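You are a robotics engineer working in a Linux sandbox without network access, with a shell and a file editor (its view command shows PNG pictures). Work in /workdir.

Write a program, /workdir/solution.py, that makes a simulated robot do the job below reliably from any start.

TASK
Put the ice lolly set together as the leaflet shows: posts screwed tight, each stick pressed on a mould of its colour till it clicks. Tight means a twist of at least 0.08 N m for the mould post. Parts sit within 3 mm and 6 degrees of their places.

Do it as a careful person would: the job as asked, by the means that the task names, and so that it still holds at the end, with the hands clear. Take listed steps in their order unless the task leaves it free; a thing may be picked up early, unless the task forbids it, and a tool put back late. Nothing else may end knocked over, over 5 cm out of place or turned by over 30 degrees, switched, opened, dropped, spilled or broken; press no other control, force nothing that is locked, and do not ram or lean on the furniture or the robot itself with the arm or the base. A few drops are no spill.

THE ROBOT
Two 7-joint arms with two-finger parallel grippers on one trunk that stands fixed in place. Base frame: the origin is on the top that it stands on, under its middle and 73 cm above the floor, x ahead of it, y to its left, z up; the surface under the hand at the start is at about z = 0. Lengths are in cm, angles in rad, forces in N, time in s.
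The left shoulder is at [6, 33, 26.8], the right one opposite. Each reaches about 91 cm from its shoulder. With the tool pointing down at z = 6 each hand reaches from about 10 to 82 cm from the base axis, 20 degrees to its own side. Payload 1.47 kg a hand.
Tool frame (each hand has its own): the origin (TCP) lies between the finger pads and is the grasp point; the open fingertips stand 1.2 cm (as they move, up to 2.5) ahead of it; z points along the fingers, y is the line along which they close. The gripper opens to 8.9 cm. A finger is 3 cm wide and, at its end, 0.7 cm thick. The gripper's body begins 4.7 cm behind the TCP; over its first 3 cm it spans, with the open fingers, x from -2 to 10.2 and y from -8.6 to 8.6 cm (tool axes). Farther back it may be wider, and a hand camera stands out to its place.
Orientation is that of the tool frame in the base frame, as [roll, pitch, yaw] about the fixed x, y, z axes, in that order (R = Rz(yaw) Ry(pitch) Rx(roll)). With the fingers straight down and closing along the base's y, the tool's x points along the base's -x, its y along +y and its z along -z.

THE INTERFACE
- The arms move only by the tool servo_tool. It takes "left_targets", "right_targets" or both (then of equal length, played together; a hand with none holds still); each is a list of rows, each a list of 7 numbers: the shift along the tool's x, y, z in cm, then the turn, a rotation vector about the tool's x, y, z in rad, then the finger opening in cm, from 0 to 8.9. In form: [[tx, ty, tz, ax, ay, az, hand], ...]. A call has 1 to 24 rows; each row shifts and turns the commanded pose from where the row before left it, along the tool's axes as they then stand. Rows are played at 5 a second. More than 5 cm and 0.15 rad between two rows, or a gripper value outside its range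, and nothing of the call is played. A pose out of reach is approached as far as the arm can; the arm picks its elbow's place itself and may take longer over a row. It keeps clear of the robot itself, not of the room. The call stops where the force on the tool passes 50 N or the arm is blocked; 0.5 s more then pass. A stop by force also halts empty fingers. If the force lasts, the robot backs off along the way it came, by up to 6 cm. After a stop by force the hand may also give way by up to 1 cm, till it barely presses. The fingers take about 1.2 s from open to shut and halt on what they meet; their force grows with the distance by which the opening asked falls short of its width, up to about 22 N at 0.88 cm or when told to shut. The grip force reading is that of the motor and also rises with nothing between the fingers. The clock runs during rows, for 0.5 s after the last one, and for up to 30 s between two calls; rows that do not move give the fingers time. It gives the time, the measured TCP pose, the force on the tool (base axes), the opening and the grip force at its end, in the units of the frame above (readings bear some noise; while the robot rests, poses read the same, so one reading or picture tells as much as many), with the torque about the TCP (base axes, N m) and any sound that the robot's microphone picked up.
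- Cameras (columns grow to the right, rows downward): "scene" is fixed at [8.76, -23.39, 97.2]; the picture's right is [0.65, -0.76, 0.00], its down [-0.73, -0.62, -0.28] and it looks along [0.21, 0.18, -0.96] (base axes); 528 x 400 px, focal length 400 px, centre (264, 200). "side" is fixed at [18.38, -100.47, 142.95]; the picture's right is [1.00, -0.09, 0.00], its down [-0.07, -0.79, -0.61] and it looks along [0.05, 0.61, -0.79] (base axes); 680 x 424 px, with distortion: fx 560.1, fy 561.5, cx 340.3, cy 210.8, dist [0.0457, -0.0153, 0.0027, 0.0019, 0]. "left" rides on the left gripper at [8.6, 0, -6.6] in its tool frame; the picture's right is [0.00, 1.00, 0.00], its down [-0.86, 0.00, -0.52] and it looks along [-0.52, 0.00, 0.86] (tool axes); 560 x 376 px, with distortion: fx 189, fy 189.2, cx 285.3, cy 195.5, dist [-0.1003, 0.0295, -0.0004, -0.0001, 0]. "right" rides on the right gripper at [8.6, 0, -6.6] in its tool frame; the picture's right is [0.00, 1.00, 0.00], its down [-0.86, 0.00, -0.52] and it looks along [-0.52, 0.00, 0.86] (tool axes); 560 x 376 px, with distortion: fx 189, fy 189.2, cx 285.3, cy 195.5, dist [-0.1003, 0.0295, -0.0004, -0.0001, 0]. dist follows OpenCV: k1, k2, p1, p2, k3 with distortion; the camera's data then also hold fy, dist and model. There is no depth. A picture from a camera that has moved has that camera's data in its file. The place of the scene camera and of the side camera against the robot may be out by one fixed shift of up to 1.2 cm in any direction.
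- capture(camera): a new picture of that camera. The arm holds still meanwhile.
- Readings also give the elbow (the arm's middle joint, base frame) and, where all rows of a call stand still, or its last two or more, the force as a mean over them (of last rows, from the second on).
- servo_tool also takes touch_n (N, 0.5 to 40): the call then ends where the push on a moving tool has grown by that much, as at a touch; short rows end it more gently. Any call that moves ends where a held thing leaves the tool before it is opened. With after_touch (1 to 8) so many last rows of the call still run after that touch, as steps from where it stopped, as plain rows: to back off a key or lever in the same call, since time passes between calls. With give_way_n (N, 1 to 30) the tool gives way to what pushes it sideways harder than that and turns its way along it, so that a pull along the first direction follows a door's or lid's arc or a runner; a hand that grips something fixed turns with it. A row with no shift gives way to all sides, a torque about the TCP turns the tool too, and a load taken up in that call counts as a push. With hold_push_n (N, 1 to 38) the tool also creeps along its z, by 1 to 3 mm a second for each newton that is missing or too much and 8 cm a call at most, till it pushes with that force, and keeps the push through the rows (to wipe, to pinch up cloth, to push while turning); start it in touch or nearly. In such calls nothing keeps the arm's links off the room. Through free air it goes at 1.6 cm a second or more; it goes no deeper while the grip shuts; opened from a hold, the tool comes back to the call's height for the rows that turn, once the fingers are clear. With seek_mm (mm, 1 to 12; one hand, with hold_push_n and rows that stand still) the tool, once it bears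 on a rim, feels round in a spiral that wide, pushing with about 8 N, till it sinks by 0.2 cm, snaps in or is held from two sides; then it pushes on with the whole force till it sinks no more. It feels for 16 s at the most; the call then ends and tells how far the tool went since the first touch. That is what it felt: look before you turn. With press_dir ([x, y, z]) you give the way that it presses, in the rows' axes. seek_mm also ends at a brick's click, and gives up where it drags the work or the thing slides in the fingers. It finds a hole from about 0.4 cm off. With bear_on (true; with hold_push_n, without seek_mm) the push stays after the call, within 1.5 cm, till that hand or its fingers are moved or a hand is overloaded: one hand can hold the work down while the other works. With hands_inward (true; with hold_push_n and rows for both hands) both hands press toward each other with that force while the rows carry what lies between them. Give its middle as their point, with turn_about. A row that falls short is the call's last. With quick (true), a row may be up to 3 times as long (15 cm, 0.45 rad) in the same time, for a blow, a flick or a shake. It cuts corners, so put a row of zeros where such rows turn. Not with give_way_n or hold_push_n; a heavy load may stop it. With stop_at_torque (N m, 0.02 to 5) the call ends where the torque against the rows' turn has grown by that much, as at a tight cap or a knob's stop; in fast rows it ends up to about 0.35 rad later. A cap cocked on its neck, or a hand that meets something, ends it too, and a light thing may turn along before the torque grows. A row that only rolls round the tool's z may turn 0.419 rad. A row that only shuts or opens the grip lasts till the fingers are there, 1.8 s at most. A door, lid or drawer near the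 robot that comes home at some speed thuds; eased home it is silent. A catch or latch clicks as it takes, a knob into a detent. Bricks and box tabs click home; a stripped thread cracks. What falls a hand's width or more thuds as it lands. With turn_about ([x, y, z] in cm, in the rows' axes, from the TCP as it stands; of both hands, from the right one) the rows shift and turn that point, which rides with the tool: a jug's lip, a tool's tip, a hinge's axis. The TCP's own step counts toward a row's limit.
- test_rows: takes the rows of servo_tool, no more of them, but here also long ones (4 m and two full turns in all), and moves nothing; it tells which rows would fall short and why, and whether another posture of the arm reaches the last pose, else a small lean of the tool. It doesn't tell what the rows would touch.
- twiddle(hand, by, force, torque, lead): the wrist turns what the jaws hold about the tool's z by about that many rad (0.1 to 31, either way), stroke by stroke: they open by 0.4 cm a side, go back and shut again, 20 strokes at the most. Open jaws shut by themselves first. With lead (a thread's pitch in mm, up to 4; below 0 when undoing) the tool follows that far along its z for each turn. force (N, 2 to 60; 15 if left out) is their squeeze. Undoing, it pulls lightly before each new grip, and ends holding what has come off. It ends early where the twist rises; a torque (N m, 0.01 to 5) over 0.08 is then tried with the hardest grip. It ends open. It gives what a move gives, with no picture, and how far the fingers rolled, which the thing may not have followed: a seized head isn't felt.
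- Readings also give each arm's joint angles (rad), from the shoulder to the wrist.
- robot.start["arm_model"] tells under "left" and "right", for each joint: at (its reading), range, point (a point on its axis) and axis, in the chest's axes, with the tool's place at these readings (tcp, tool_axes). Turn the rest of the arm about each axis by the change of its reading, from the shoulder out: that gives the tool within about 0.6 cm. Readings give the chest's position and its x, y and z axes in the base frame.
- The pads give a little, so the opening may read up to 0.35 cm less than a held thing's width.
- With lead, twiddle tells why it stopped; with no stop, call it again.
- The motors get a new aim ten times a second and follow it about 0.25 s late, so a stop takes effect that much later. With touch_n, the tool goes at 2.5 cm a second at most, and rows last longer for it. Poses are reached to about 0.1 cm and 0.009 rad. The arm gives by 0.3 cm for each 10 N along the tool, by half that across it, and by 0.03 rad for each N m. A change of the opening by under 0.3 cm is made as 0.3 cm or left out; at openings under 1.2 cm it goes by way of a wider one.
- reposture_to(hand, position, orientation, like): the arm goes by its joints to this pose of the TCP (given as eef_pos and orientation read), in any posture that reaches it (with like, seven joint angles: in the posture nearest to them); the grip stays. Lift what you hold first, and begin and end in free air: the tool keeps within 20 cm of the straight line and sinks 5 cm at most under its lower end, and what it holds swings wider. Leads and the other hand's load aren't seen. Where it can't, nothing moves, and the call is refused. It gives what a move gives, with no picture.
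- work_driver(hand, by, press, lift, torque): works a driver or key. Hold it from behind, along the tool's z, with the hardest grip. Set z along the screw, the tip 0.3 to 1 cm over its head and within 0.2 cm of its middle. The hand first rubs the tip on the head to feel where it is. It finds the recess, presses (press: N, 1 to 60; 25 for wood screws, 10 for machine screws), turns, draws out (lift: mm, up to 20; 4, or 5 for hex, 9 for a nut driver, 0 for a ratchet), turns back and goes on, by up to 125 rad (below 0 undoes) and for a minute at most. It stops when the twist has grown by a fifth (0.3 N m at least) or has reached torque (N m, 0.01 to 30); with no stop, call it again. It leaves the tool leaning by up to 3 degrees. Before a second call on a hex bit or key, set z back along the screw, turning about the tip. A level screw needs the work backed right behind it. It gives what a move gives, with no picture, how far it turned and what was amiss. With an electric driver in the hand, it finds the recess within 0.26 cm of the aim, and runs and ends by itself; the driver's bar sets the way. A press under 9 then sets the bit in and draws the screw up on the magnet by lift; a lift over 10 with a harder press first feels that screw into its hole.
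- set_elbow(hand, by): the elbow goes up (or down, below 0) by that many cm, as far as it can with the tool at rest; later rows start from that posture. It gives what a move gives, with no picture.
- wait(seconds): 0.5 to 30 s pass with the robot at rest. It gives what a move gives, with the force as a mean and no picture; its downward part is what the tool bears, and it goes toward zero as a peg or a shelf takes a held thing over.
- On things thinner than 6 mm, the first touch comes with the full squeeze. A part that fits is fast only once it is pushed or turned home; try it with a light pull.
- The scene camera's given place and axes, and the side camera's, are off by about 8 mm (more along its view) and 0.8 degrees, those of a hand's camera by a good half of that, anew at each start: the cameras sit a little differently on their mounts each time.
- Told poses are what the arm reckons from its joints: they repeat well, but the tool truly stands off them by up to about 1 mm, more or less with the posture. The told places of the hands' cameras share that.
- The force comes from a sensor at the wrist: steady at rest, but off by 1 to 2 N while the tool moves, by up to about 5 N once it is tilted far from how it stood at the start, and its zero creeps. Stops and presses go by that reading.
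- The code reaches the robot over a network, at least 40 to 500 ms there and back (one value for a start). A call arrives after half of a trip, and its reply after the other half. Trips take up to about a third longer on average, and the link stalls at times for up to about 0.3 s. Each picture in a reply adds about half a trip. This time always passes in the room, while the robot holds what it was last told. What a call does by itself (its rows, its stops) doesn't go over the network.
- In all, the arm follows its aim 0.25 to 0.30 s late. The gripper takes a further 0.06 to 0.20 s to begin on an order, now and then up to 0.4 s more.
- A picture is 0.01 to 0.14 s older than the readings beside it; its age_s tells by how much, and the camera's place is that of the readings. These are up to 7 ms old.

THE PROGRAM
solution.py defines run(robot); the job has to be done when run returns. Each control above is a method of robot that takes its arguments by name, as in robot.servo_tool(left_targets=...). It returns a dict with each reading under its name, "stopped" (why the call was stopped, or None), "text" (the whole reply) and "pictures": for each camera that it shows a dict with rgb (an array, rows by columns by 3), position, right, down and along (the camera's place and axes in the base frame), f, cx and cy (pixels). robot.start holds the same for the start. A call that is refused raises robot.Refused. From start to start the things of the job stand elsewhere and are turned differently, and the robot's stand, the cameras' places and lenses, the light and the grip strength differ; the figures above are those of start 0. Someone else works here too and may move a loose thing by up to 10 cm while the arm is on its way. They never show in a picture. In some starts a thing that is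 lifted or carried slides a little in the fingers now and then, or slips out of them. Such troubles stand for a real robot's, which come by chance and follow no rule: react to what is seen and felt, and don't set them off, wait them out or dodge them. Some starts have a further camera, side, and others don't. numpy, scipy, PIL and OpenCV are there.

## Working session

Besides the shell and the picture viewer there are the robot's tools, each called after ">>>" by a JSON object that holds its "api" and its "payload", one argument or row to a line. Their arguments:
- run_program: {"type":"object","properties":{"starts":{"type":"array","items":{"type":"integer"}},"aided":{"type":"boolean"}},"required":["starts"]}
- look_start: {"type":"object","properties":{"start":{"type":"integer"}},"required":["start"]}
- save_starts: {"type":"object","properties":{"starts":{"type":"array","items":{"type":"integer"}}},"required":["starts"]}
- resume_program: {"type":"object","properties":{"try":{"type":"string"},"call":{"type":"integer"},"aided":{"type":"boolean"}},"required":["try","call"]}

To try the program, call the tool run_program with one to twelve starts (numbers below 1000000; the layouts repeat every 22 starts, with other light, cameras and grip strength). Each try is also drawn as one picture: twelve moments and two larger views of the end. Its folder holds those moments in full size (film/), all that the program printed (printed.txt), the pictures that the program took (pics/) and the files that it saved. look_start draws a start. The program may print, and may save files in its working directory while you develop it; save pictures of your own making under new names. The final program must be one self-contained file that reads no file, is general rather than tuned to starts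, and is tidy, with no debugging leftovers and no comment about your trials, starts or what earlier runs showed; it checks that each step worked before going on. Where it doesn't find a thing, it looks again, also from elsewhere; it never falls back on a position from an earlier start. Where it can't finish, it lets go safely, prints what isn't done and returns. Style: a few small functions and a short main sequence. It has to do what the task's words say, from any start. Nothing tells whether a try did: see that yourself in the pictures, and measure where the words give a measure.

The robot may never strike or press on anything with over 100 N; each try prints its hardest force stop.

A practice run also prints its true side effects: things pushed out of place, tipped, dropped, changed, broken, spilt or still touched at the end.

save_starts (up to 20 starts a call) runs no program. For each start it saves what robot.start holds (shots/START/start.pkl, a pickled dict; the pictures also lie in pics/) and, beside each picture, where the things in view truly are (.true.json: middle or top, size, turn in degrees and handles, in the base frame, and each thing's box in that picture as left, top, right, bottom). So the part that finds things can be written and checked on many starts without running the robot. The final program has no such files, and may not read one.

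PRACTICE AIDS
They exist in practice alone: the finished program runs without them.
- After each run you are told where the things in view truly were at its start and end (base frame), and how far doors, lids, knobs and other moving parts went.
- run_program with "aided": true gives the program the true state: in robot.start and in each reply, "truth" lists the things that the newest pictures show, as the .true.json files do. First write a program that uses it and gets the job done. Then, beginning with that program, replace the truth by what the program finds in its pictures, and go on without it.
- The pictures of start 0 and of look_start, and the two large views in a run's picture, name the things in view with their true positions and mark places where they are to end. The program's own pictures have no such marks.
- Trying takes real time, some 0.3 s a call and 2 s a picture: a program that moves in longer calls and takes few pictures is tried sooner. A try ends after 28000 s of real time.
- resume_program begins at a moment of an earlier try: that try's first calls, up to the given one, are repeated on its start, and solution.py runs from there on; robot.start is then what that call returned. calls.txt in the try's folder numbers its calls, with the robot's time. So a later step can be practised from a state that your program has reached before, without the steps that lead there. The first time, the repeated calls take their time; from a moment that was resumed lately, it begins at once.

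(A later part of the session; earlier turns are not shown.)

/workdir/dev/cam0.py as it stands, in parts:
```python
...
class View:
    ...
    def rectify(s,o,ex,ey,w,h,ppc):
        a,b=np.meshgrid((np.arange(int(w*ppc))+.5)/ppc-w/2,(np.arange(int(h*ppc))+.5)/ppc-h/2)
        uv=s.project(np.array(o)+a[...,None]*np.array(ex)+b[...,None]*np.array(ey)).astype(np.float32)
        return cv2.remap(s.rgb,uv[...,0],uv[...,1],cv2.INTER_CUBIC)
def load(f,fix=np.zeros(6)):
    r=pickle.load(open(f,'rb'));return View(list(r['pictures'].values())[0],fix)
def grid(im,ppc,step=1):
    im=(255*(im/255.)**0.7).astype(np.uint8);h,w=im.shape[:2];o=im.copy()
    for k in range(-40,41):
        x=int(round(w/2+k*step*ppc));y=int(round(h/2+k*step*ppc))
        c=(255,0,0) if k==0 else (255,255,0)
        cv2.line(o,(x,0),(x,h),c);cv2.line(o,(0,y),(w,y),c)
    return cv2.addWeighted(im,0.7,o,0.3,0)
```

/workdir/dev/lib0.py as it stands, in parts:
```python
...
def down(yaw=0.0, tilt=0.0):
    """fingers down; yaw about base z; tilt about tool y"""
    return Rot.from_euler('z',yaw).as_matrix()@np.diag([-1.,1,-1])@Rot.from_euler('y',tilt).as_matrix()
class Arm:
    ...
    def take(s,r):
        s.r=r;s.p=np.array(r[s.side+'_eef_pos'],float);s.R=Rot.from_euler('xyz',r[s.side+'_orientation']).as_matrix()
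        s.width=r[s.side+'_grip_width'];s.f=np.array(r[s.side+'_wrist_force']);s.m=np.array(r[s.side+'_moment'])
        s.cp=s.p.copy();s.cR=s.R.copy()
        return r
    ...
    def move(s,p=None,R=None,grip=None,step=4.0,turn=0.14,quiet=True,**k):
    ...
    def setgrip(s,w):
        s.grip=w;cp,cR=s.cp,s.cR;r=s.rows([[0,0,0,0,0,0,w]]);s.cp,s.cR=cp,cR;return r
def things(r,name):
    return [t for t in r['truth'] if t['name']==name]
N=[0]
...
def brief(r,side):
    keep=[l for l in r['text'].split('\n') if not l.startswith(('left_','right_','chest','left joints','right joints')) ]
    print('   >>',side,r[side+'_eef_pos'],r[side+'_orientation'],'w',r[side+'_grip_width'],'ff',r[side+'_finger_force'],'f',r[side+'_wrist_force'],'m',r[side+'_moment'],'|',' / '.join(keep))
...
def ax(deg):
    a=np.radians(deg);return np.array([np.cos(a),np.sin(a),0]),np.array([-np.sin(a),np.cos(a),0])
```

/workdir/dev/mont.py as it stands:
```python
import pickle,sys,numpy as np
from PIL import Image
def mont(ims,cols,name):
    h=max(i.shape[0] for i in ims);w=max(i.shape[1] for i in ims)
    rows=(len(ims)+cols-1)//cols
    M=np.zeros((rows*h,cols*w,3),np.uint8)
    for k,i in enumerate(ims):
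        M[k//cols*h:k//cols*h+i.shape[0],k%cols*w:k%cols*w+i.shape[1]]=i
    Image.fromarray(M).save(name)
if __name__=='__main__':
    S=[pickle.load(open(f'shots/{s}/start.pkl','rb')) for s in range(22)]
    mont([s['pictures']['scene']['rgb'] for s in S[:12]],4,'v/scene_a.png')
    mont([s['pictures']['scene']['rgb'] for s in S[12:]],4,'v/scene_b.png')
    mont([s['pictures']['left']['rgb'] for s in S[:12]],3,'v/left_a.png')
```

>>> {"api": "resume_program", "payload": {
  "try": "runs/007_start1",
  "call": 86,
  "aided": true
}}

```text
start 1: the program ran to its end; ended at 261 s after 89 calls; force stops 0; side effects: none; picture: runs/008_start1/film.png
truly, at the start (base frame, cm): mould base middle [29.6, -0.7, 1.0], turned -88.0 degrees; mould deck middle [43.0, -1.0, 2.2], turned -90.0 degrees; lolly mould middle [15.8, 18.5, 4.8], turned -93.0 degrees; lolly mould middle [22.3, 27.2, 4.8], turned -93.0 degrees; lolly mould middle [16.3, 27.5, 4.8], turned -93.0 degrees; lolly mould middle [27.8, 17.8, 4.8], turned -93.0 degrees; lolly mould middle [28.3, 26.8, 4.8], turned -93.0 degrees; lolly mould middle [21.8, 18.2, 4.8], turned -93.0 degrees; mould post middle [34.7, 25.7, 3.7], turned 90.0 degrees; mould post middle [43.7, -19.3, 3.7], turned 122.0 degrees; lolly stick middle [30.3, -18.5, 5.9], turned -71.0 degrees; lolly stick middle [27.6, -29.0, 5.9], turned -71.0 degrees; lolly stick middle [33.2, -27.0, 5.9], turned -71.0 degrees; lolly stick middle [18.9, -22.5, 5.9], turned -71.0 degrees; lolly stick middle [21.9, -31.0, 5.9], turned -71.0 degrees; lolly stick middle [24.6, -20.5, 5.9], turned -71.0 degrees
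truly, at the end (base frame, cm): mould base middle [28.5, -0.5, 1.0], turned -101.0 degrees; mould deck middle [28.5, -0.4, 7.2], turned -101.0 degrees; lolly mould middle [31.1, -0.9, 5.6], turned -99.0 degrees; lolly mould middle [22.3, 27.2, 4.8], turned -93.0 degrees; lolly mould middle [16.3, 27.5, 4.8], turned -93.0 degrees; lolly mould middle [27.8, 17.8, 4.8], turned -93.0 degrees; lolly mould middle [28.3, 26.8, 4.8], turned -93.0 degrees; lolly mould middle [27.1, 5.6, 5.6], turned -101.0 degrees; mould post middle [30.4, 9.2, 4.5], turned 77.0 degrees; mould post middle [26.6, -10.2, 4.5], turned 125.0 degrees; lolly stick middle [30.4, -0.6, 10.0], turned -102.0 degrees; lolly stick middle [27.6, -29.0, 5.9], turned -71.0 degrees; lolly stick middle [33.2, -27.0, 5.9], turned -71.0 degrees; lolly stick middle [18.9, -22.5, 5.9], turned -71.0 degrees; lolly stick middle [21.9, -31.0, 5.9], turned -71.0 degrees; lolly stick middle [24.6, -20.5, 5.9], turned -71.0 degrees
ly stick [31.1, -1.0, 9.7] -101.0 1 [4.6, 14.8]
   T lolly mould [30.6, -1.0, 5.2] -98.0 15 [0.8, 9.7]
   >> right [31.0, -1.02, 14.28] [3.14, -0.002, 1.379] w 0.81 ff 27.6 f [0.6, -0.8, 2.9] m [0.02, 0.16, -0.01] | t: 248.7 / hardest press of base, trunk or arm so far: 45 N / stops so far: 1
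   >> right [31.03, -0.98, 14.26] [3.141, -0.002, 1.379] w 0.81 ff 28.3 f [0.0, -1.6, 7.6] m [-0.11, 0.19, -0.02] | t: 249.6 / hardest press of base, trunk or arm so far: 45 N / stops so far: 1
   >> right [31.03, -0.99, 14.25] [3.14, -0.003, 1.379] w 0.81 ff 27.5 f [0.2, -1.1, 9.2] m [-0.07, 0.17, -0.04] | t: 250.4 / hardest press of base, trunk or arm so far: 45 N / stops so far: 1
   >> right [31.07, -0.97, 14.25] [-3.14, -0.002, 1.379] w 0.81 ff 27.6 f [-0.1, -2.9, 14.0] m [-0.11, 0.28, -0.03] | t: 251.2 / hardest press of base, trunk or arm so far: 45 N / stops so far: 1
   >> right [31.09, -0.95, 14.23] [-3.14, -0.002, 1.377] w 0.81 ff 27.7 f [-0.4, -3.6, 16.5] m [-0.18, 0.36, -0.04] | t: 252.1 / hardest press of base, trunk or arm so far: 45 N / stops so far: 1
   >> right [31.12, -0.91, 14.2] [-3.138, 0.0, 1.377] w 0.81 ff 28.3 f [-0.9, -4.4, 18.9] m [-0.23, 0.41, -0.05] | t: 252.9 / hardest press of base, trunk or arm so far: 45 N / stops so far: 1
   >> right [31.14, -0.87, 14.19] [-3.138, 0.0, 1.377] w 0.81 ff 27.8 f [-0.3, -5.5, 23.5] m [-0.36, 0.44, -0.04] | t: 253.8 / hardest press of base, trunk or arm so far: 45 N / stops so far: 1
   >> right [31.18, -0.85, 14.19] [-3.136, -0.002, 1.377] w 0.81 ff 28.3 f [-0.9, -4.8, 25.4] m [-0.3, 0.48, -0.06] | t: 254.7 / hardest press of base, trunk or arm so far: 45 N / stops so far: 1
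   >> right [31.21, -0.82, 14.18] [-3.135, -0.002, 1.377] w 0.81 ff 27.9 f [-1.2, -5.8, 28.0] m [-0.28, 0.56, -0.06] | t: 255.5 / hardest press of base, trunk or arm so far: 45 N / stops so far: 1
   >> right [31.23, -0.75, 14.15] [-3.137, -0.004, 1.375] w 0.85 ff 27.5 f [-0.6, -7.4, 32.1] m [-0.2, 0.62, -0.06] | t: 256.4 / hardest press of base, trunk or arm so far: 45 N / stops so far: 1
   T lolly stick [31.2, -0.7, 9.6] -102.0 1 [4.4, 14.7]
   T lolly mould [30.6, -0.7, 5.1] -99.0 17 [0.7, 9.5]
   T mould base [28.5, -0.5, 0.9] -101.0 0 [0.0, 1.9]
right move [31.08 -0.82 22.24] -> [31.01 -1.06 21.74] ang err [-0.005  0.013 -0.002] w 3.0 f [0.7 0.  0.2] t 260.8 None
   T lolly stick [30.4, -0.6, 10.0] -102.0 15 [4.7, 15.4]
   T lolly mould [31.1, -0.9, 5.6] -99.0 0 [1.4, 9.8]
   T mould base [28.5, -0.5, 1.0] -101.0 0 [0.0, 1.9]
```

```bash
cd /workdir; D=$(ls -d runs/* | tail -1); cut -c1-200 $D/printed.txt | head -22; ls $D/*.pkl
```

```text
left move [27.8 17.8  9.3] -> [27.94 17.92 12.7 ] ang err [ 0.014 -0.011  0.002] w 4.29 f [ 0.  -0.1  0.2] t 186.5 stopped in row 1 (left hand): the arm was blocked (forearm on something outside); the
   >> left [27.92, 17.93, 12.66] [3.131, -0.014, 1.522] w 0.0 ff 15.4 f [-0.1, -0.1, 0.1] m [0.02, -0.02, 0.0] | t: 188.1 / the left forearm leant on something, up to 17 N / hardest press of base, tru
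   >> left [31.97, 4.33, 14.02] [-3.136, 0.003, 1.386] w 0.0 ff 15.0 f [0.0, 0.1, 0.3] m [-0.02, 0.01, 0.0] | t: 194.4 / left hand out of reach, approached as far as the arm can: row 7 (row 7: joint 2
   T lolly mould [27.8, 17.8, 4.8] -93.0 0 [0.6, 9.0]
   >> left [31.97, 4.33, 14.03] [-3.138, 0.003, 1.386] w 3.59 ff 0.0 f [-0.1, 0.0, 0.1] m [0.01, 0.0, 0.0] | t: 196.0 / hardest press of base, trunk or arm so far: 45 N / stops so far: 1
[32.12076105  4.40100884  7.2       ]
   T lolly mould [27.8, 17.8, 4.8] -93.0 0 [0.6, 9.0]
   >> left [21.77, 18.23, 9.39] [3.138, -0.004, 1.52] w 2.26 ff 28.4 f [0.2, 0.1, 2.6] m [-0.02, 0.01, 0.0] | t: 202.7 / hardest press of base, trunk or arm so far: 45 N / stops so far: 1
   >> left [27.06, 5.39, 10.16] [-3.14, -0.002, 1.379] w 2.26 ff 27.9 f [-0.3, 0.5, 1.6] m [-0.02, -0.01, 0.0] | t: 210.6 / hardest press of base, trunk or arm so far: 45 N / stops so far: 1 / stopped
   T lolly mould [27.0, 5.3, 5.6] -101.0 0 [1.4, 9.8]
   >> left [27.07, 5.38, 10.16] [-3.14, -0.002, 1.379] w 3.55 ff 0.1 f [0.1, -0.1, 0.2] m [0.02, 0.02, 0.0] | t: 212.1 / hardest press of base, trunk or arm so far: 45 N / stops so far: 1
[27.0162997   5.39321562  7.2       ]
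   T lolly mould [27.0, 5.3, 5.6] -101.0 0 [1.4, 9.8]
   >> left [15.82, 18.51, 9.41] [3.141, 0.004, 1.519] w 2.26 ff 28.5 f [-0.4, 0.7, 3.9] m [0.03, 0.0, -0.01] | t: 218.6 / hardest press of base, trunk or arm so far: 45 N / stops so far: 1
   >> left [31.02, -1.14, 10.14] [3.138, 0.003, 1.38] w 2.26 ff 28.2 f [-0.5, -0.2, 2.0] m [0.05, 0.05, 0.01] | t: 227.3 / hardest press of base, trunk or arm so far: 45 N / stops so far: 1 / stopped 
   T lolly mould [31.0, -1.1, 5.6] -101.0 0 [1.4, 9.8]
   >> left [31.02, -1.11, 10.09] [3.138, 0.002, 1.38] w 3.55 ff 0.0 f [0.0, 0.0, 0.0] m [0.0, -0.01, 0.0] | t: 228.7 / hardest press of base, trunk or arm so far: 45 N / stops so far: 1
[31.05223068 -1.09610339  7.2       ]
   T lolly mould [31.0, -1.1, 5.6] -101.0 0 [1.4, 9.8]
   >> right [30.25, -18.47, 10.53] [3.14, 0.01, 1.902] w 0.81 ff 28.2 f [0.8, 0.2, 0.4] m [-0.03, 0.12, 0.0] | t: 238.8 / hardest press of base, trunk or arm so far: 45 N / stops so far: 1
   T lolly mould [31.0, -1.1, 5.6] -101.0 0 [1.4, 9.8]
   >> right [30.99, -1.02, 14.29] [3.138, -0.002, 1.379] w 0.81 ff 28.3 f [0.6, 0.3, 2.0] m [0.0, 0.12, -0.02] | t: 247.4 / hardest press of base, trunk or arm so far: 45 N / stops so far: 1 / stopped
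runs/008_start1/00_mpre.pkl
runs/008_start1/01_mheld.pkl
runs/008_start1/02_mover.pkl
runs/008_start1/03_mpre.pkl
runs/008_start1/04_mheld.pkl
runs/008_start1/05_mover.pkl
runs/008_start1/06_mpre.pkl
runs/008_start1/07_mheld.pkl
runs/008_start1/08_mover.pkl
runs/008_start1/09_after.pkl
runs/008_start1/10_spre.pkl
runs/008_start1/11_spre.pkl
runs/008_start1/12_sheld.pkl
runs/008_start1/13_sover.pkl
runs/008_start1/14_sover.pkl
runs/008_start1/15_son.pkl
runs/008_start1/16_sdone.pkl
```

```bash
cd /workdir; D=runs/008_start1; head -3 $D/printed.txt | cut -c1-700; cat > dev/showp.py <<'E'
import sys,numpy as np,cv2,pickle
from mont import mont
out,sc,cols=sys.argv[1],float(sys.argv[2]),int(sys.argv[3])
ims=[]
for f in sys.argv[4:]:
    crop=None
    if ':' in f:
        f,c=f.split(':');crop=[int(x) for x in c.split(',')]
    im=list(pickle.load(open(f,'rb'))['pictures'].values())[0]['rgb']
    if crop: im=im[crop[1]:crop[3],crop[0]:crop[2]]
    im=(255*(im/255.)**0.75).astype(np.uint8)
    im=cv2.resize(im,None,fx=sc,fy=sc,interpolation=cv2.INTER_CUBIC)
    cv2.putText(im,f.split('/')[-1],(3,12),0,0.4,(255,255,0))
    ims.append(im)
mont(ims,cols,out)
E
python3 dev/showp.py v/a.png 1 3 $D/{06,07,08,09,10,12,13,15,16}*.pkl
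```

```text
left move [27.8 17.8  9.3] -> [27.94 17.92 12.7 ] ang err [ 0.014 -0.011  0.002] w 4.29 f [ 0.  -0.1  0.2] t 186.5 stopped in row 1 (left hand): the arm was blocked (forearm on something outside); the commanded pose is now the measured one
   >> left [27.92, 17.93, 12.66] [3.131, -0.014, 1.522] w 0.0 ff 15.4 f [-0.1, -0.1, 0.1] m [0.02, -0.02, 0.0] | t: 188.1 / the left forearm leant on something, up to 17 N / hardest press of base, trunk or arm so far: 45 N / stops so far: 1
   >> left [31.97, 4.33, 14.02] [-3.136, 0.003, 1.386] w 0.0 ff 15.0 f [0.0, 0.1, 0.3] m [-0.02, 0.01, 0.0] | t: 194.4 / left hand out of reach, approached as far as the arm can: row 7 (row 7: joint 2, 7 at its end (1 is at the shoulder); short by 0.6 cm and 0.0 rad) / hardest press of base, trunk or arm so far: 45 N / stops so far: 1
```

View /workdir/v/a.png

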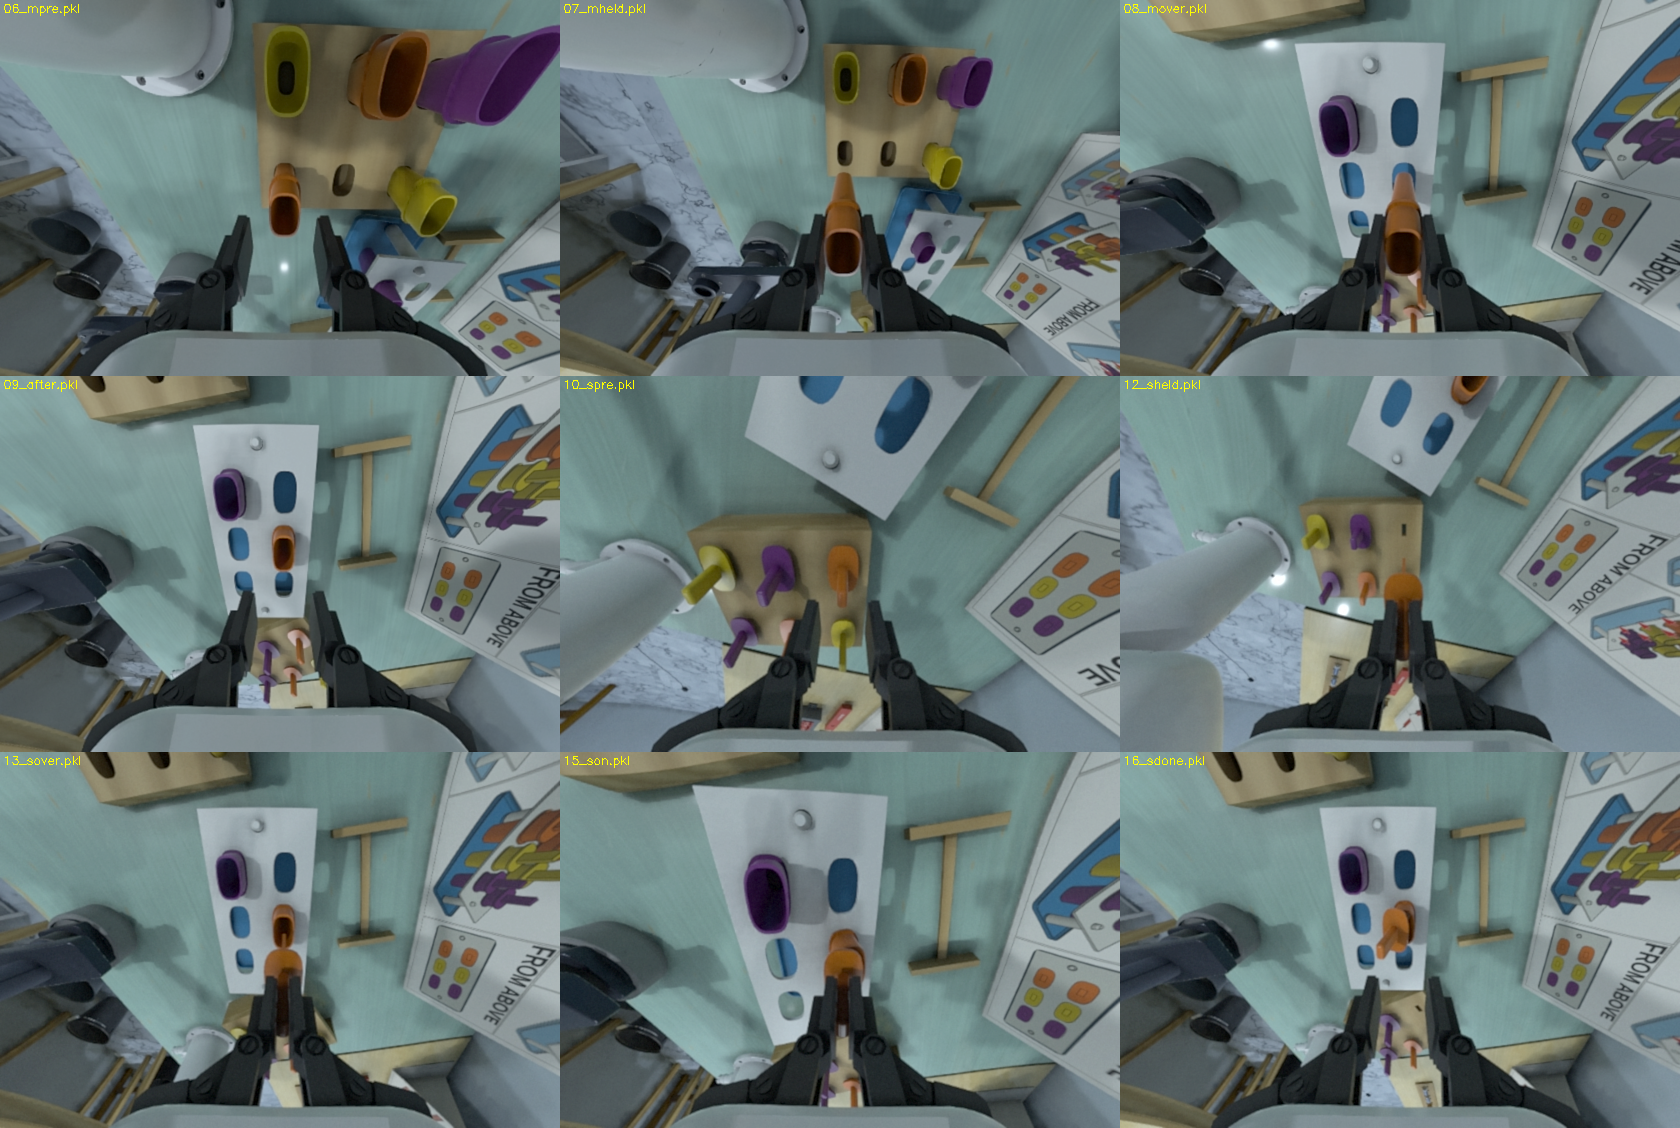

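View /workdir/runs/008_start1/film.png

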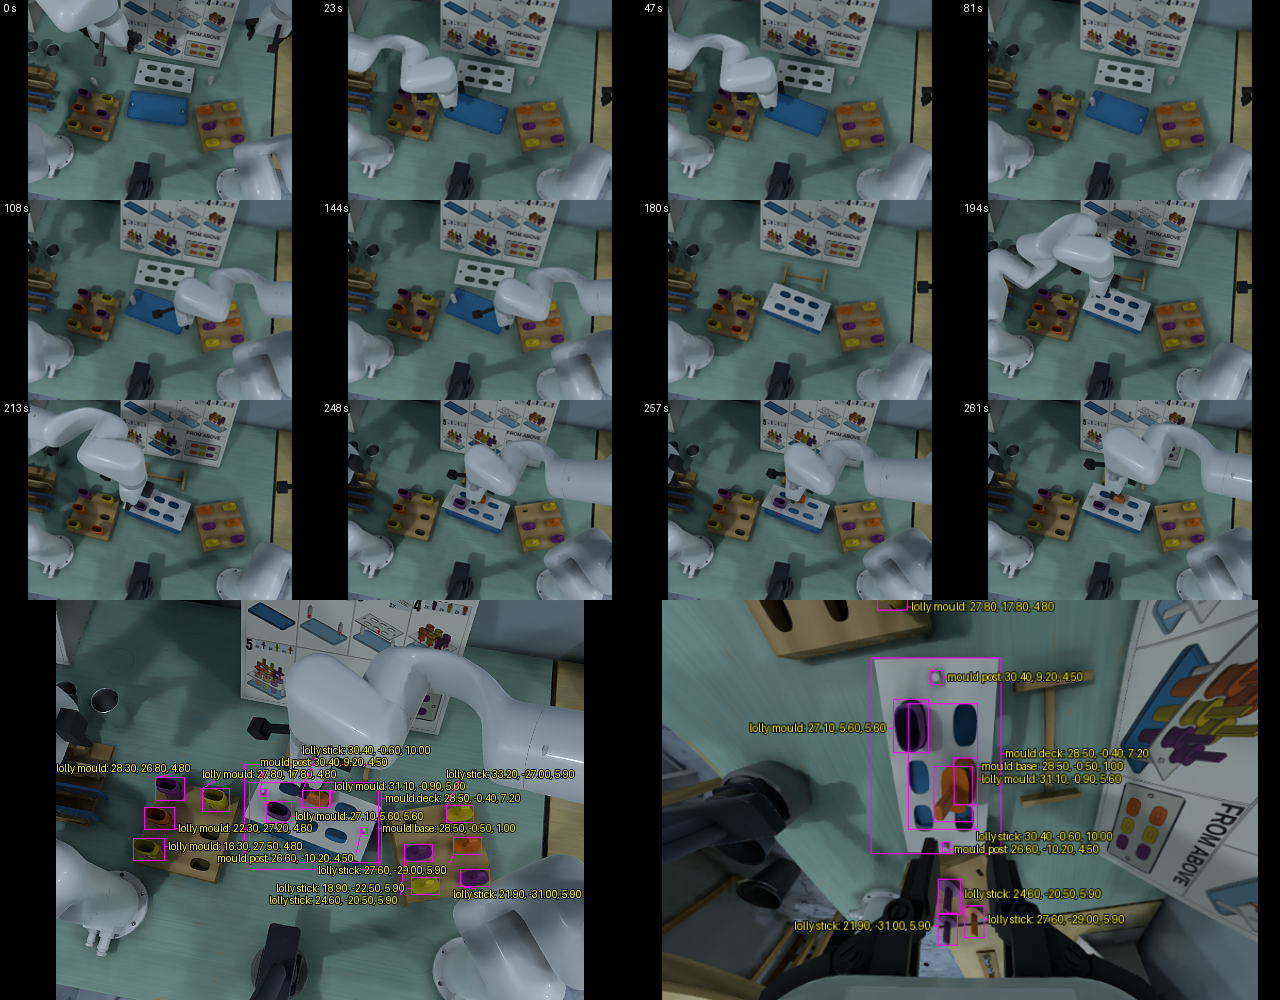

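```bash
cd /workdir; cat > dev/kin0.py <<'E'
import numpy as np,pickle
from scipy.spatial.transform import Rotation as Rot
class Kin:
    def __init__(s,start,side):
        m=start['arm_model'][side];s.at=np.array(m['at']);s.range=np.array(m['range'])
        s.pt=np.array(m['point'])+[0,0,26.8];s.ax=np.array(m['axis']);s.ax/=np.linalg.norm(s.ax,axis=1)[:,None]
        s.tcp=np.array(m['tcp'])+[0,0,26.8];s.R0=np.array(m['tool_axes']).T
    def fk(s,q):
        R=np.eye(3);t=np.zeros(3);P=[];A=[]
        for i in range(7):
            P.append(R@s.pt[i]+t);A.append(R@s.ax[i])
            Ri=Rot.from_rotvec(s.ax[i]*(q[i]-s.at[i])).as_matrix()
            t=R@(s.pt[i]-Ri@s.pt[i])+t;R=R@Ri
        return R@s.tcp+t,R@s.R0,np.array(P),np.array(A)
E
cat > dev/t2.py <<'E'
from kin0 import *
import glob
st=pickle.load(open('shots/1/start.pkl','rb'))
K={s:Kin(st,s) for s in ['left','right']}
np.set_printoptions(precision=2,suppress=True,linewidth=200)
for f in sorted(glob.glob('runs/007_start1/*.pkl'))+sorted(glob.glob('runs/008_start1/*.pkl')):
    r=pickle.load(open(f,'rb'));s=list(r['pictures'])[0]
    q=np.array(r[s+'_joint angles']);p,R,P,A=K[s].fk(q)
    print(f[-14:],s,r[s+'_eef_pos'],round(np.degrees(np.arctan2(-R[1,0],-R[0,0]))),q,r[s+'_elbow'],p-r[s+'_eef_pos'])
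for s in K: print(K[s].fk(np.zeros(7)))
for i in range(22):
    st=pickle.load(open(f'shots/{i}/start.pkl','rb'));print(i,np.array(st['left_joint angles']),np.array(st['right_joint angles']),st['right_orientation'])
E
python3 dev/t2.py
```

```text
Traceback (most recent call last):
  File "/workdir/dev/t2.py", line 8, in <module>
    q=np.array(r[s+'_joint angles']);p,R,P,A=K[s].fk(q)
               ~^^^^^^^^^^^^^^^^^^^
KeyError: 'left_joint angles'
```

```bash
cd /workdir; python3 -c "
import pickle
r=pickle.load(open('runs/008_start1/00_mpre.pkl','rb'));print(list(r), r['text'])"; cat runs/008_start1/calls.txt | sed -n 86,92p; sed -i 's/for f in sorted(glob.glob(.runs\/007.*/for f in []:/' dev/t2.py; python3 dev/t2.py
```

```text
['stopped', 'text', 'taken', 'truth', 'pictures'] taken
86 179.9 s servo_tool
87 179.9 s capture
88 183.1 s servo_tool
89 184.3 s servo_tool
90 185.4 s servo_tool
91 185.5 s capture
92 186.5 s servo_tool
(array([ -4.09,  33.  , 115.03]), array([[-1., -0.,  0.],
       [ 0., -1., -0.],
       [ 0., -0.,  1.]]), array([[  6.  ,  33.  ,  26.8 ],
       [  6.  ,  33.  ,  26.8 ],
       [  6.01,  33.  ,  56.11],
       [ 11.25,  33.01,  56.1 ],
       [  3.51,  33.  ,  90.35],
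       [  3.51,  33.  ,  90.35],
       [ -4.09,  33.  , 100.05]]), array([[ 0.,  0., -1.],
       [-0.,  1.,  0.],
       [-0.,  0., -1.],
       [ 0.,  1.,  0.],
       [-0.,  0., -1.],
       [ 0.,  1.,  0.],
       [-0.,  0., -1.]]))
(array([ -4.11, -32.99, 115.03]), array([[-1., -0.,  0.],
       [ 0., -1.,  0.],
       [ 0.,  0.,  1.]]), array([[  6.  , -33.  ,  26.8 ],
       [  6.  , -33.  ,  26.8 ],
       [  5.99, -33.  ,  56.11],
       [ 11.24, -33.01,  56.1 ],
       [  3.49, -33.  ,  90.35],
       [  3.49, -33.  ,  90.35],
       [ -4.11, -33.  , 100.05]]), array([[ 0.,  0.,  1.],
       [-0.,  1.,  0.],
       [ 0.,  0.,  1.],
       [ 0.,  1., -0.],
       [ 0.,  0.,  1.],
       [ 0.,  1., -0.],
       [ 0.,  0.,  1.]]))
0 [ 0.78 -0.32 -0.14  2.08 -0.04  1.38 -2.49] [ 1.28 -0.75 -0.79  2.32 -0.51  1.42 -2.41] [-3.141, 0.0, -3.14]
1 [ 1.   -0.41 -0.35  2.14 -0.14  1.39 -2.44] [-1.21  1.18  1.83  1.89 -1.11  1.68 -2.39] [3.141, 0.0, -3.141]
2 [ 0.69 -0.22 -0.24  2.16 -0.06  1.2  -2.67] [ 1.33 -0.68 -0.82  2.29 -0.49  1.38 -2.41] [3.141, 0.002, -3.14]
3 [ 0.59  0.27  0.18  1.75 -0.05  1.13 -2.36] [-1.14 -0.45  0.62  2.18  0.26  1.35  2.51] [3.142, 0.0, 3.141]
4 [ 0.76 -0.27 -0.1   2.08 -0.03  1.33 -2.48] [ 1.24 -0.82 -0.72  2.27 -0.51  1.55 -2.43] [-3.141, 0.0, -3.141]
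5 [ 0.53  0.19  0.2   1.71 -0.04  1.25 -2.4 ] [-1.49 -0.26 -0.05  1.98 -0.02  1.42  1.6 ] [3.141, -0.002, 3.142]
6 [ 0.84  0.13  0.05  1.55 -0.01  1.46 -2.25] [-1.53 -0.26 -0.01  2.16 -0.    1.24  1.59] [-3.141, 0.0, 3.142]
7 [ 0.69  0.28  0.09  1.62 -0.03  1.24 -2.35] [-1.39 -0.27 -0.14  2.06 -0.04  1.35  1.62] [-3.14, 0.0, -3.14]
8 [ 0.64  0.42  0.13  1.53 -0.06  1.19 -2.36] [-1.48 -0.25 -0.06  2.21 -0.02  1.18  1.61] [3.14, 0.0, -3.141]
9 [ 0.64  0.04  0.19  1.86 -0.01  1.24 -2.31] [-1.17 -0.37  0.81  2.25  0.29  1.16  2.63] [-3.14, 0.0, -3.14]
10 [ 0.66  0.35  0.18  1.56 -0.07  1.24 -2.29] [-1.54 -0.24 -0.01  2.24 -0.    1.14  1.59] [-3.142, 0.0, -3.14]
11 [ 0.86 -0.3  -0.21  2.1  -0.07  1.34 -2.46] [ 1.67 -0.69 -1.09  2.11 -0.61  1.42 -2.36] [-3.141, 0.0, 3.141]
12 [ 0.65  0.05  0.19  1.73 -0.01  1.37 -2.3 ] [-1.53 -0.27 -0.02  2.11 -0.01  1.29  1.6 ] [3.141, 0.0, -3.141]
13 [ 0.48  0.18  0.24  1.77 -0.05  1.19 -2.41] [-0.98 -0.61  0.42  2.26  0.24  1.46  2.48] [-3.142, 0.0, 3.141]
14 [ 0.69 -0.18 -0.23  2.2  -0.04  1.11 -2.66] [ 1.41 -0.51 -0.91  2.27 -0.42  1.23 -2.42] [3.14, 0.002, -3.14]
15 [ 0.54  0.2   0.21  1.66 -0.04  1.28 -2.39] [-1.06 -0.19  0.72  1.99  0.13  1.3   2.75] [-3.142, 0.0, -3.141]
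16 [ 0.41  0.09  0.26  1.76 -0.02  1.29 -2.47] [-1.16 -0.38  0.65  2.15  0.24  1.31  2.53] [-3.141, 0.0, 3.142]
17 [ 0.99 -0.43 -0.34  2.11 -0.14  1.44 -2.45] [-1.22  1.18  1.83  1.89 -1.11  1.68 -2.39] [-3.141, 0.0, 3.14]
18 [ 0.48  0.13  0.2   1.72 -0.03  1.29 -2.44] [-1.26 -0.36  0.72  2.04  0.24  1.39  2.52] [-3.141, 0.0, -3.14]
19 [ 0.69 -0.17 -0.22  2.16 -0.04  1.14 -2.65] [-1.42  0.52  1.71  2.   -0.55  1.27 -2.65] [-3.14, 0.0, -3.141]
20 [ 1.5  -0.46 -1.1   2.15 -0.43  1.24 -2.54] [-1.2   1.15  1.88  1.82 -1.07  1.74 -2.4 ] [-3.142, 0.0, 3.139]
21 [ 0.53  0.2   0.2   1.74 -0.04  1.21 -2.4 ] [-1.   -0.62  0.64  2.25  0.36  1.42  2.62] [-3.142, 0.0, 3.142]
```

```bash
cd /workdir; cat >> dev/lib0.py <<'E'
def repost(A,p,R,like=None):
    k={} if like is None else dict(like=[float(x) for x in like])
    r=A.robot.reposture_to(hand=A.side,position=[float(x) for x in p],orientation=[float(x) for x in Rot.from_matrix(R).as_euler('xyz')],**k)
    A.take(r);brief(r,A.side);print('   q',r[A.side+'_joint angles'],r[A.side+'_elbow']);return r
def snap(robot,cam,tag,*arms):
    r=dict(robot.capture(camera=cam))
    for A in arms:r[A.side]=A.r['text'];r[A.side+'_p']=A.p;r[A.side+'_R']=A.R;r[A.side+'_w']=A.width
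    pickle.dump(r,open(f'{N[0]:02d}_{tag}.pkl','wb'));N[0]+=1
    return r
E
cat > dev/e6.py <<'E'
def run(robot):
    L=Arm(robot,'left');R=Arm(robot,'right')
    print(robot.start['right_joint angles'])
    repost(R,[35,-25,28],down(-1.57),[0.25,-0.4,0,2.1,0,1.4,-1.3])
    R.move([30.3,-18.5,22],down(np.radians(-71)),grip=3)
    R.move([30.3,-18.5,10.6]);brief(R.setgrip(0),'right');g=R.p.copy()
    R.move([30.3,-18.5,30]);print(R.r['right_joint angles'])
    z=np.array([0.4,-0.9165,0]);x=np.array([0,0,1.]);RL=np.array([x,np.cross(z,x),z]).T
    S=np.array([38,-14,36.])
    repost(L,S-[0,0,3+8.6]-z*5,RL)
    a=np.arctan2(z[1],z[0])
    R.move(S,down(a-np.pi/2),quiet=False);snap(robot,'left','broad',L,R)
    R.move(S,down(a),quiet=False);snap(robot,'left','thin',L,R)
    R.move(S+[0,0,4],down(a-0.7),quiet=False);snap(robot,'left','under',L,R)
    R.move([g[0],g[1],30],down(np.radians(-71)));R.move(g,step=1,touch_n=4);R.setgrip(3);R.move([g[0],g[1],30],grip=4.2)
    L.move(L.p+[0,20,10])
    R.move([27.8,17.8-8,20],down(np.radians(-93)));R.move([27.8,17.8,20]);R.move([27.8,17.8,9.5]);brief(R.setgrip(0),'right');R.move([27.8,17.8,20]);R.move([30,0,25])
    R.move(S,down(a-np.pi/2),quiet=False)
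    L.move(S-[0,0,4+8.6]-z*5,RL);snap(robot,'left','mbroad',L,R)
    R.move(S,down(a),quiet=False);snap(robot,'left','mthin',L,R)
E
cat dev/lib0.py dev/e6.py > solution.py
```

```text
(no output)
```

>>> {"api": "run_program", "payload": {
  "starts": [1],
  "aided": true
}}

```text
start 1: the program ran to its end; ended at 47 s after 28 calls; force stops 1, the hardest at 74 N; side effects: none; picture: runs/009_start1/film.png
truly, at the start (base frame, cm): mould base middle [29.6, -0.7, 1.0], turned -88.0 degrees; mould deck middle [43.0, -1.0, 2.2], turned -90.0 degrees; lolly mould middle [15.8, 18.5, 4.8], turned -93.0 degrees; lolly mould middle [22.3, 27.2, 4.8], turned -93.0 degrees; lolly mould middle [16.3, 27.5, 4.8], turned -93.0 degrees; lolly mould middle [27.8, 17.8, 4.8], turned -93.0 degrees; lolly mould middle [28.3, 26.8, 4.8], turned -93.0 degrees; lolly mould middle [21.8, 18.2, 4.8], turned -93.0 degrees; mould post middle [34.7, 25.7, 3.7], turned 90.0 degrees; mould post middle [43.7, -19.3, 3.7], turned 122.0 degrees; lolly stick middle [30.3, -18.5, 5.9], turned -71.0 degrees; lolly stick middle [27.6, -29.0, 5.9], turned -71.0 degrees; lolly stick middle [33.2, -27.0, 5.9], turned -71.0 degrees; lolly stick middle [18.9, -22.5, 5.9], turned -71.0 degrees; lolly stick middle [21.9, -31.0, 5.9], turned -71.0 degrees; lolly stick middle [24.6, -20.5, 5.9], turned -71.0 degrees
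truly, at the end (base frame, cm): mould base middle [29.6, -0.7, 1.0], turned -88.0 degrees; mould deck middle [43.0, -1.0, 2.2], turned -90.0 degrees; lolly mould middle [15.8, 18.5, 4.8], turned -93.0 degrees; lolly mould middle [22.3, 27.2, 4.8], turned -93.0 degrees; lolly mould middle [16.3, 27.5, 4.8], turned -93.0 degrees; lolly mould middle [27.8, 17.8, 4.8], turned -93.0 degrees; lolly mould middle [28.3, 26.8, 4.8], turned -93.0 degrees; lolly mould middle [21.8, 18.2, 4.8], turned -93.0 degrees; mould post middle [34.7, 25.7, 3.7], turned 90.0 degrees; mould post middle [43.7, -19.3, 3.7], turned 122.0 degrees; lolly stick middle [30.3, -18.5, 5.9], turned -71.0 degrees; lolly stick middle [27.6, -29.0, 5.9], turned -71.0 degrees; lolly stick middle [33.2, -27.0, 5.9], turned -71.0 degrees; lolly stick middle [18.9, -22.5, 5.9], turned -71.0 degrees; lolly stick middle [21.9, -31.0, 5.9], turned -71.0 degrees; lolly stick middle [24.6, -20.5, 5.9], turned -71.0 degrees
, 0.0, 0.01] | t: 7.8
[0.703, -0.686, -0.119, 2.423, -0.08, 1.403, -1.281]
   >> left [35.96, -9.46, 24.32] [1.086, -1.571, 0.894] w 8.88 ff 0.0 f [-0.4, 0.3, 0.3] m [0.1, 0.1, -0.01] | t: 13.0
   q [2.679, -1.494, -1.71, 2.71, -0.164, -1.091, -1.424] [34.51, 41.42, 28.3]
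right move [ 38. -14.  36.] -> [ 38.05 -14.01  36.05] ang err [0.002 0.004 0.002] w 0.81 f [ 0.7 -0.2  0.4] t 15.9 None
right move [ 38. -14.  36.] -> [ 38.06 -14.    36.  ] ang err [-0.001 -0.006 -0.   ] w 0.81 f [0.3 0.1 0.1] t 19.1 None
right move [ 38. -14.  40.] -> [ 38.05 -14.03  40.1 ] ang err [ 0.004  0.    -0.003] w 0.81 f [0.8 0.2 0. ] t 20.9 None
right move [ 30.34 -18.56  10.62] -> [ 30.32 -18.59  17.01] ang err [ 0.006 -0.008  0.003] w 0.81 f [ 0.4 -0.4  0.1] t 29.0 stopped in row 15 (right hand): the force on the tool changed by as much as was asked; the commanded pose now lies on the row's line, as far along as the tool got
right move [27.8  9.8 20. ] -> [28.38  9.24 19.96] ang err [ 0.005 -0.073 -0.032] w 4.22 f [ -1.3 -22.9   4.2] t 36.0 None
right move [27.8 17.8 20. ] -> [28.55 10.55 19.98] ang err [-0.007 -0.032 -0.028] w 4.22 f [  1.6 -36.1   8.8] t 36.8 None
right move [27.8 17.8  9.5] -> [28.6  10.61 20.01] ang err [-0.003 -0.001 -0.003] w 4.22 f [  1.1 -36.3   8.5] t 37.7 None
   >> right [28.56, 10.56, 20.0] [-3.135, -0.106, 1.457] w 0.0 ff 20.9 f [1.4, -36.0, 9.1] m [4.97, -0.14, -0.89] | t: 39.3
right move [27.8 17.8 20. ] -> [28.56 10.56 20.  ] ang err [0.002 0.001 0.001] w 0.0 f [  1.4 -35.9   9.1] t 40.2 None
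right move [30.  0. 25.] -> [29.04  2.49 24.56] ang err [0.007 0.182 0.087] w 0.0 f [ -5.7   6.3 -16.1] t 41.4 None
right move [ 38. -14.  36.] -> [29.2   0.67 25.73] ang err [0.155 0.151 1.033] w 0.0 f [-1.1  0.7 -0.9] t 42.6 stopped in row 3 (left hand): the force on the tool passed its limit at 74 N (the readings are from after the stop) (hand on the other arm); the commanded pose is now the measured one
left move [36.   -9.42 23.4 ] -> [38.5  -0.53 29.82] ang err [ 0.004 -0.008  0.057] w 8.88 f [0.4 1.5 0.7] t 44.3 stopped in row 6 (right hand): the arm was blocked (hand on the other arm); the commanded pose is now the measured one
right move [ 38. -14.  36.] -> [ 35.06 -20.55  28.06] ang err [-0.105 -0.044 -0.088] w 0.0 f [0.4 0.4 0.4] t 46.9 None
```

```bash
cd /workdir; D=$(ls -d runs/* | tail -1); python3 dev/showp.py v/a.png 2 3 $(for f in $D/*.pkl; do echo $f:150,0,420,250; done)
```

```text
(no output)
```

View /workdir/v/a.png

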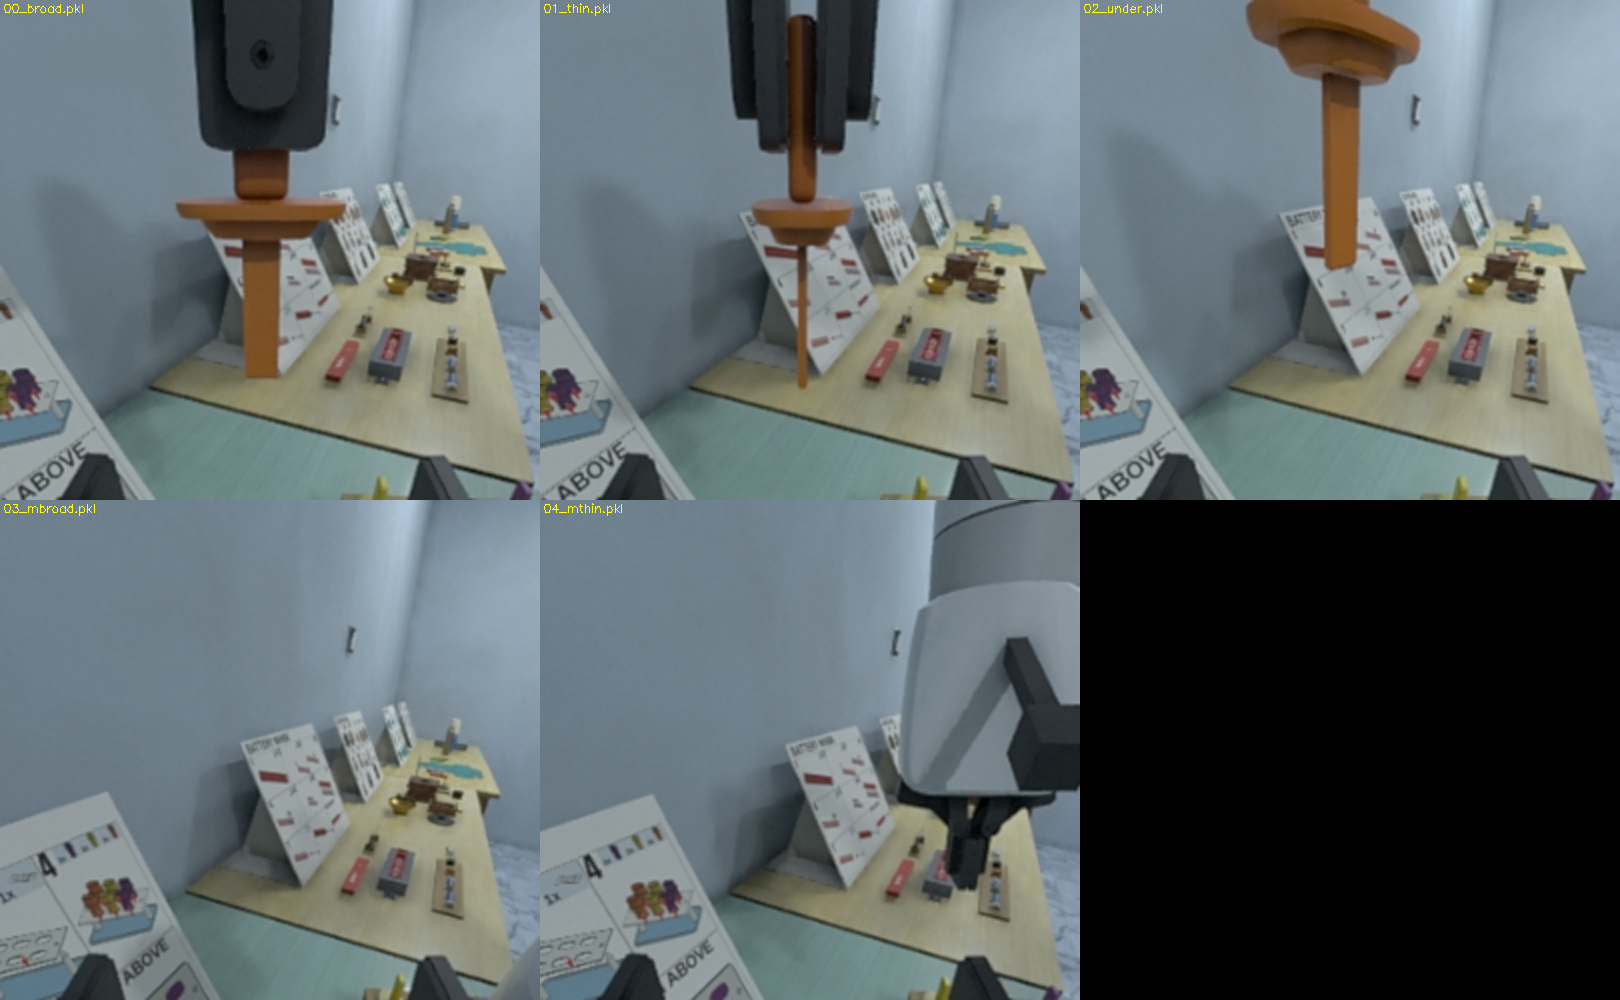

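```bash
cd /workdir; cat > dev/t3.py <<'E'
from cam0 import *
from mont import mont
ims=[]
for f,k in [('00_broad',0),('01_thin',1)]:
    f=f'runs/009_start1/{f}.pkl';r=pickle.load(open(f,'rb'));v=load(f);R=r['right_R']
    ims.append(grid(v.rectify(r['right_p']+R[:,2]*4,R[:,k],R[:,2],7,13,70),70))
    print(v.t-r['right_p'])
mont(ims,2,'v/a.png')
E
python3 dev/t3.py
```

```text
[-4.62 10.6  -3.06]
[-4.63 10.59 -3.01]
```

View /workdir/v/a.png

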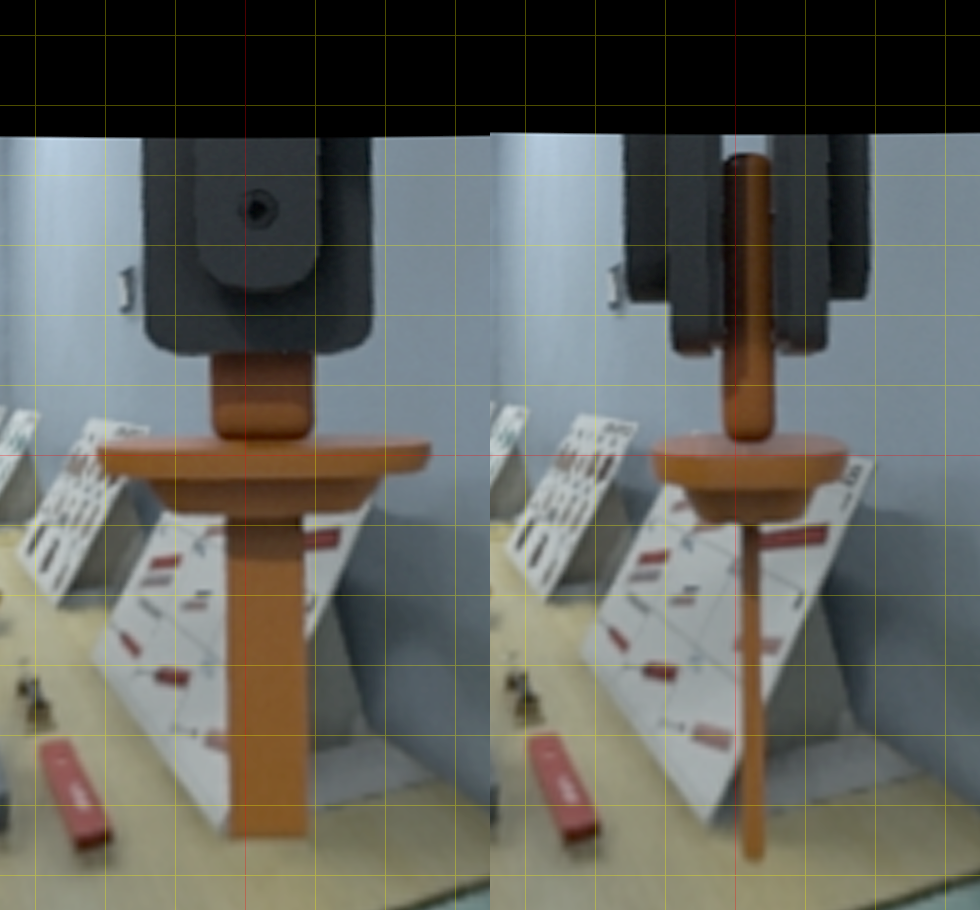

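```bash
cd /workdir; grep -n "" runs/008_start1/calls.txt | sed -n 140,156p | cut -d: -f2 | tr '\n' ';'; cat > dev/e7.py <<'E'
def near(T,name,p):
    t=min(things(T,name),key=lambda t:np.hypot(*(np.array(t['centre'][:2])-p[:2])))
    return (t['centre'],t['yaw'],t['tilt'])
def run(robot):
    R=Arm(robot,'right');R.grip=0;s=R.p.copy()
    for z in [18,16,15.2,14.9,14.7,14.6,14.5,14.4,14.3,14.2,14.1,14.0,13.9]:
        R.move([s[0],s[1],z],step=0.3)
        T=robot.capture(camera='right')
        print(R.p,R.f,near(T,'lolly stick',s),near(T,'lolly mould',s),[l for l in R.r['text'].split('\n') if 'sound' in l or 'hear' in l])
E
cat dev/lib0.py dev/e7.py > solution.py
```

```text
140 236.0 s servo_tool;141 236.1 s capture;142 237.2 s servo_tool;143 237.3 s capture;144 238.8 s servo_tool;145 240.3 s servo_tool;146 240.4 s capture;147 240.6 s capture;148 242.3 s servo_tool;149 243.3 s servo_tool;150 243.4 s capture;151 243.6 s capture;152 247.4 s servo_tool;153 247.5 s capture;154 247.6 s capture;155 247.8 s capture;156 248.7 s servo_tool;
```

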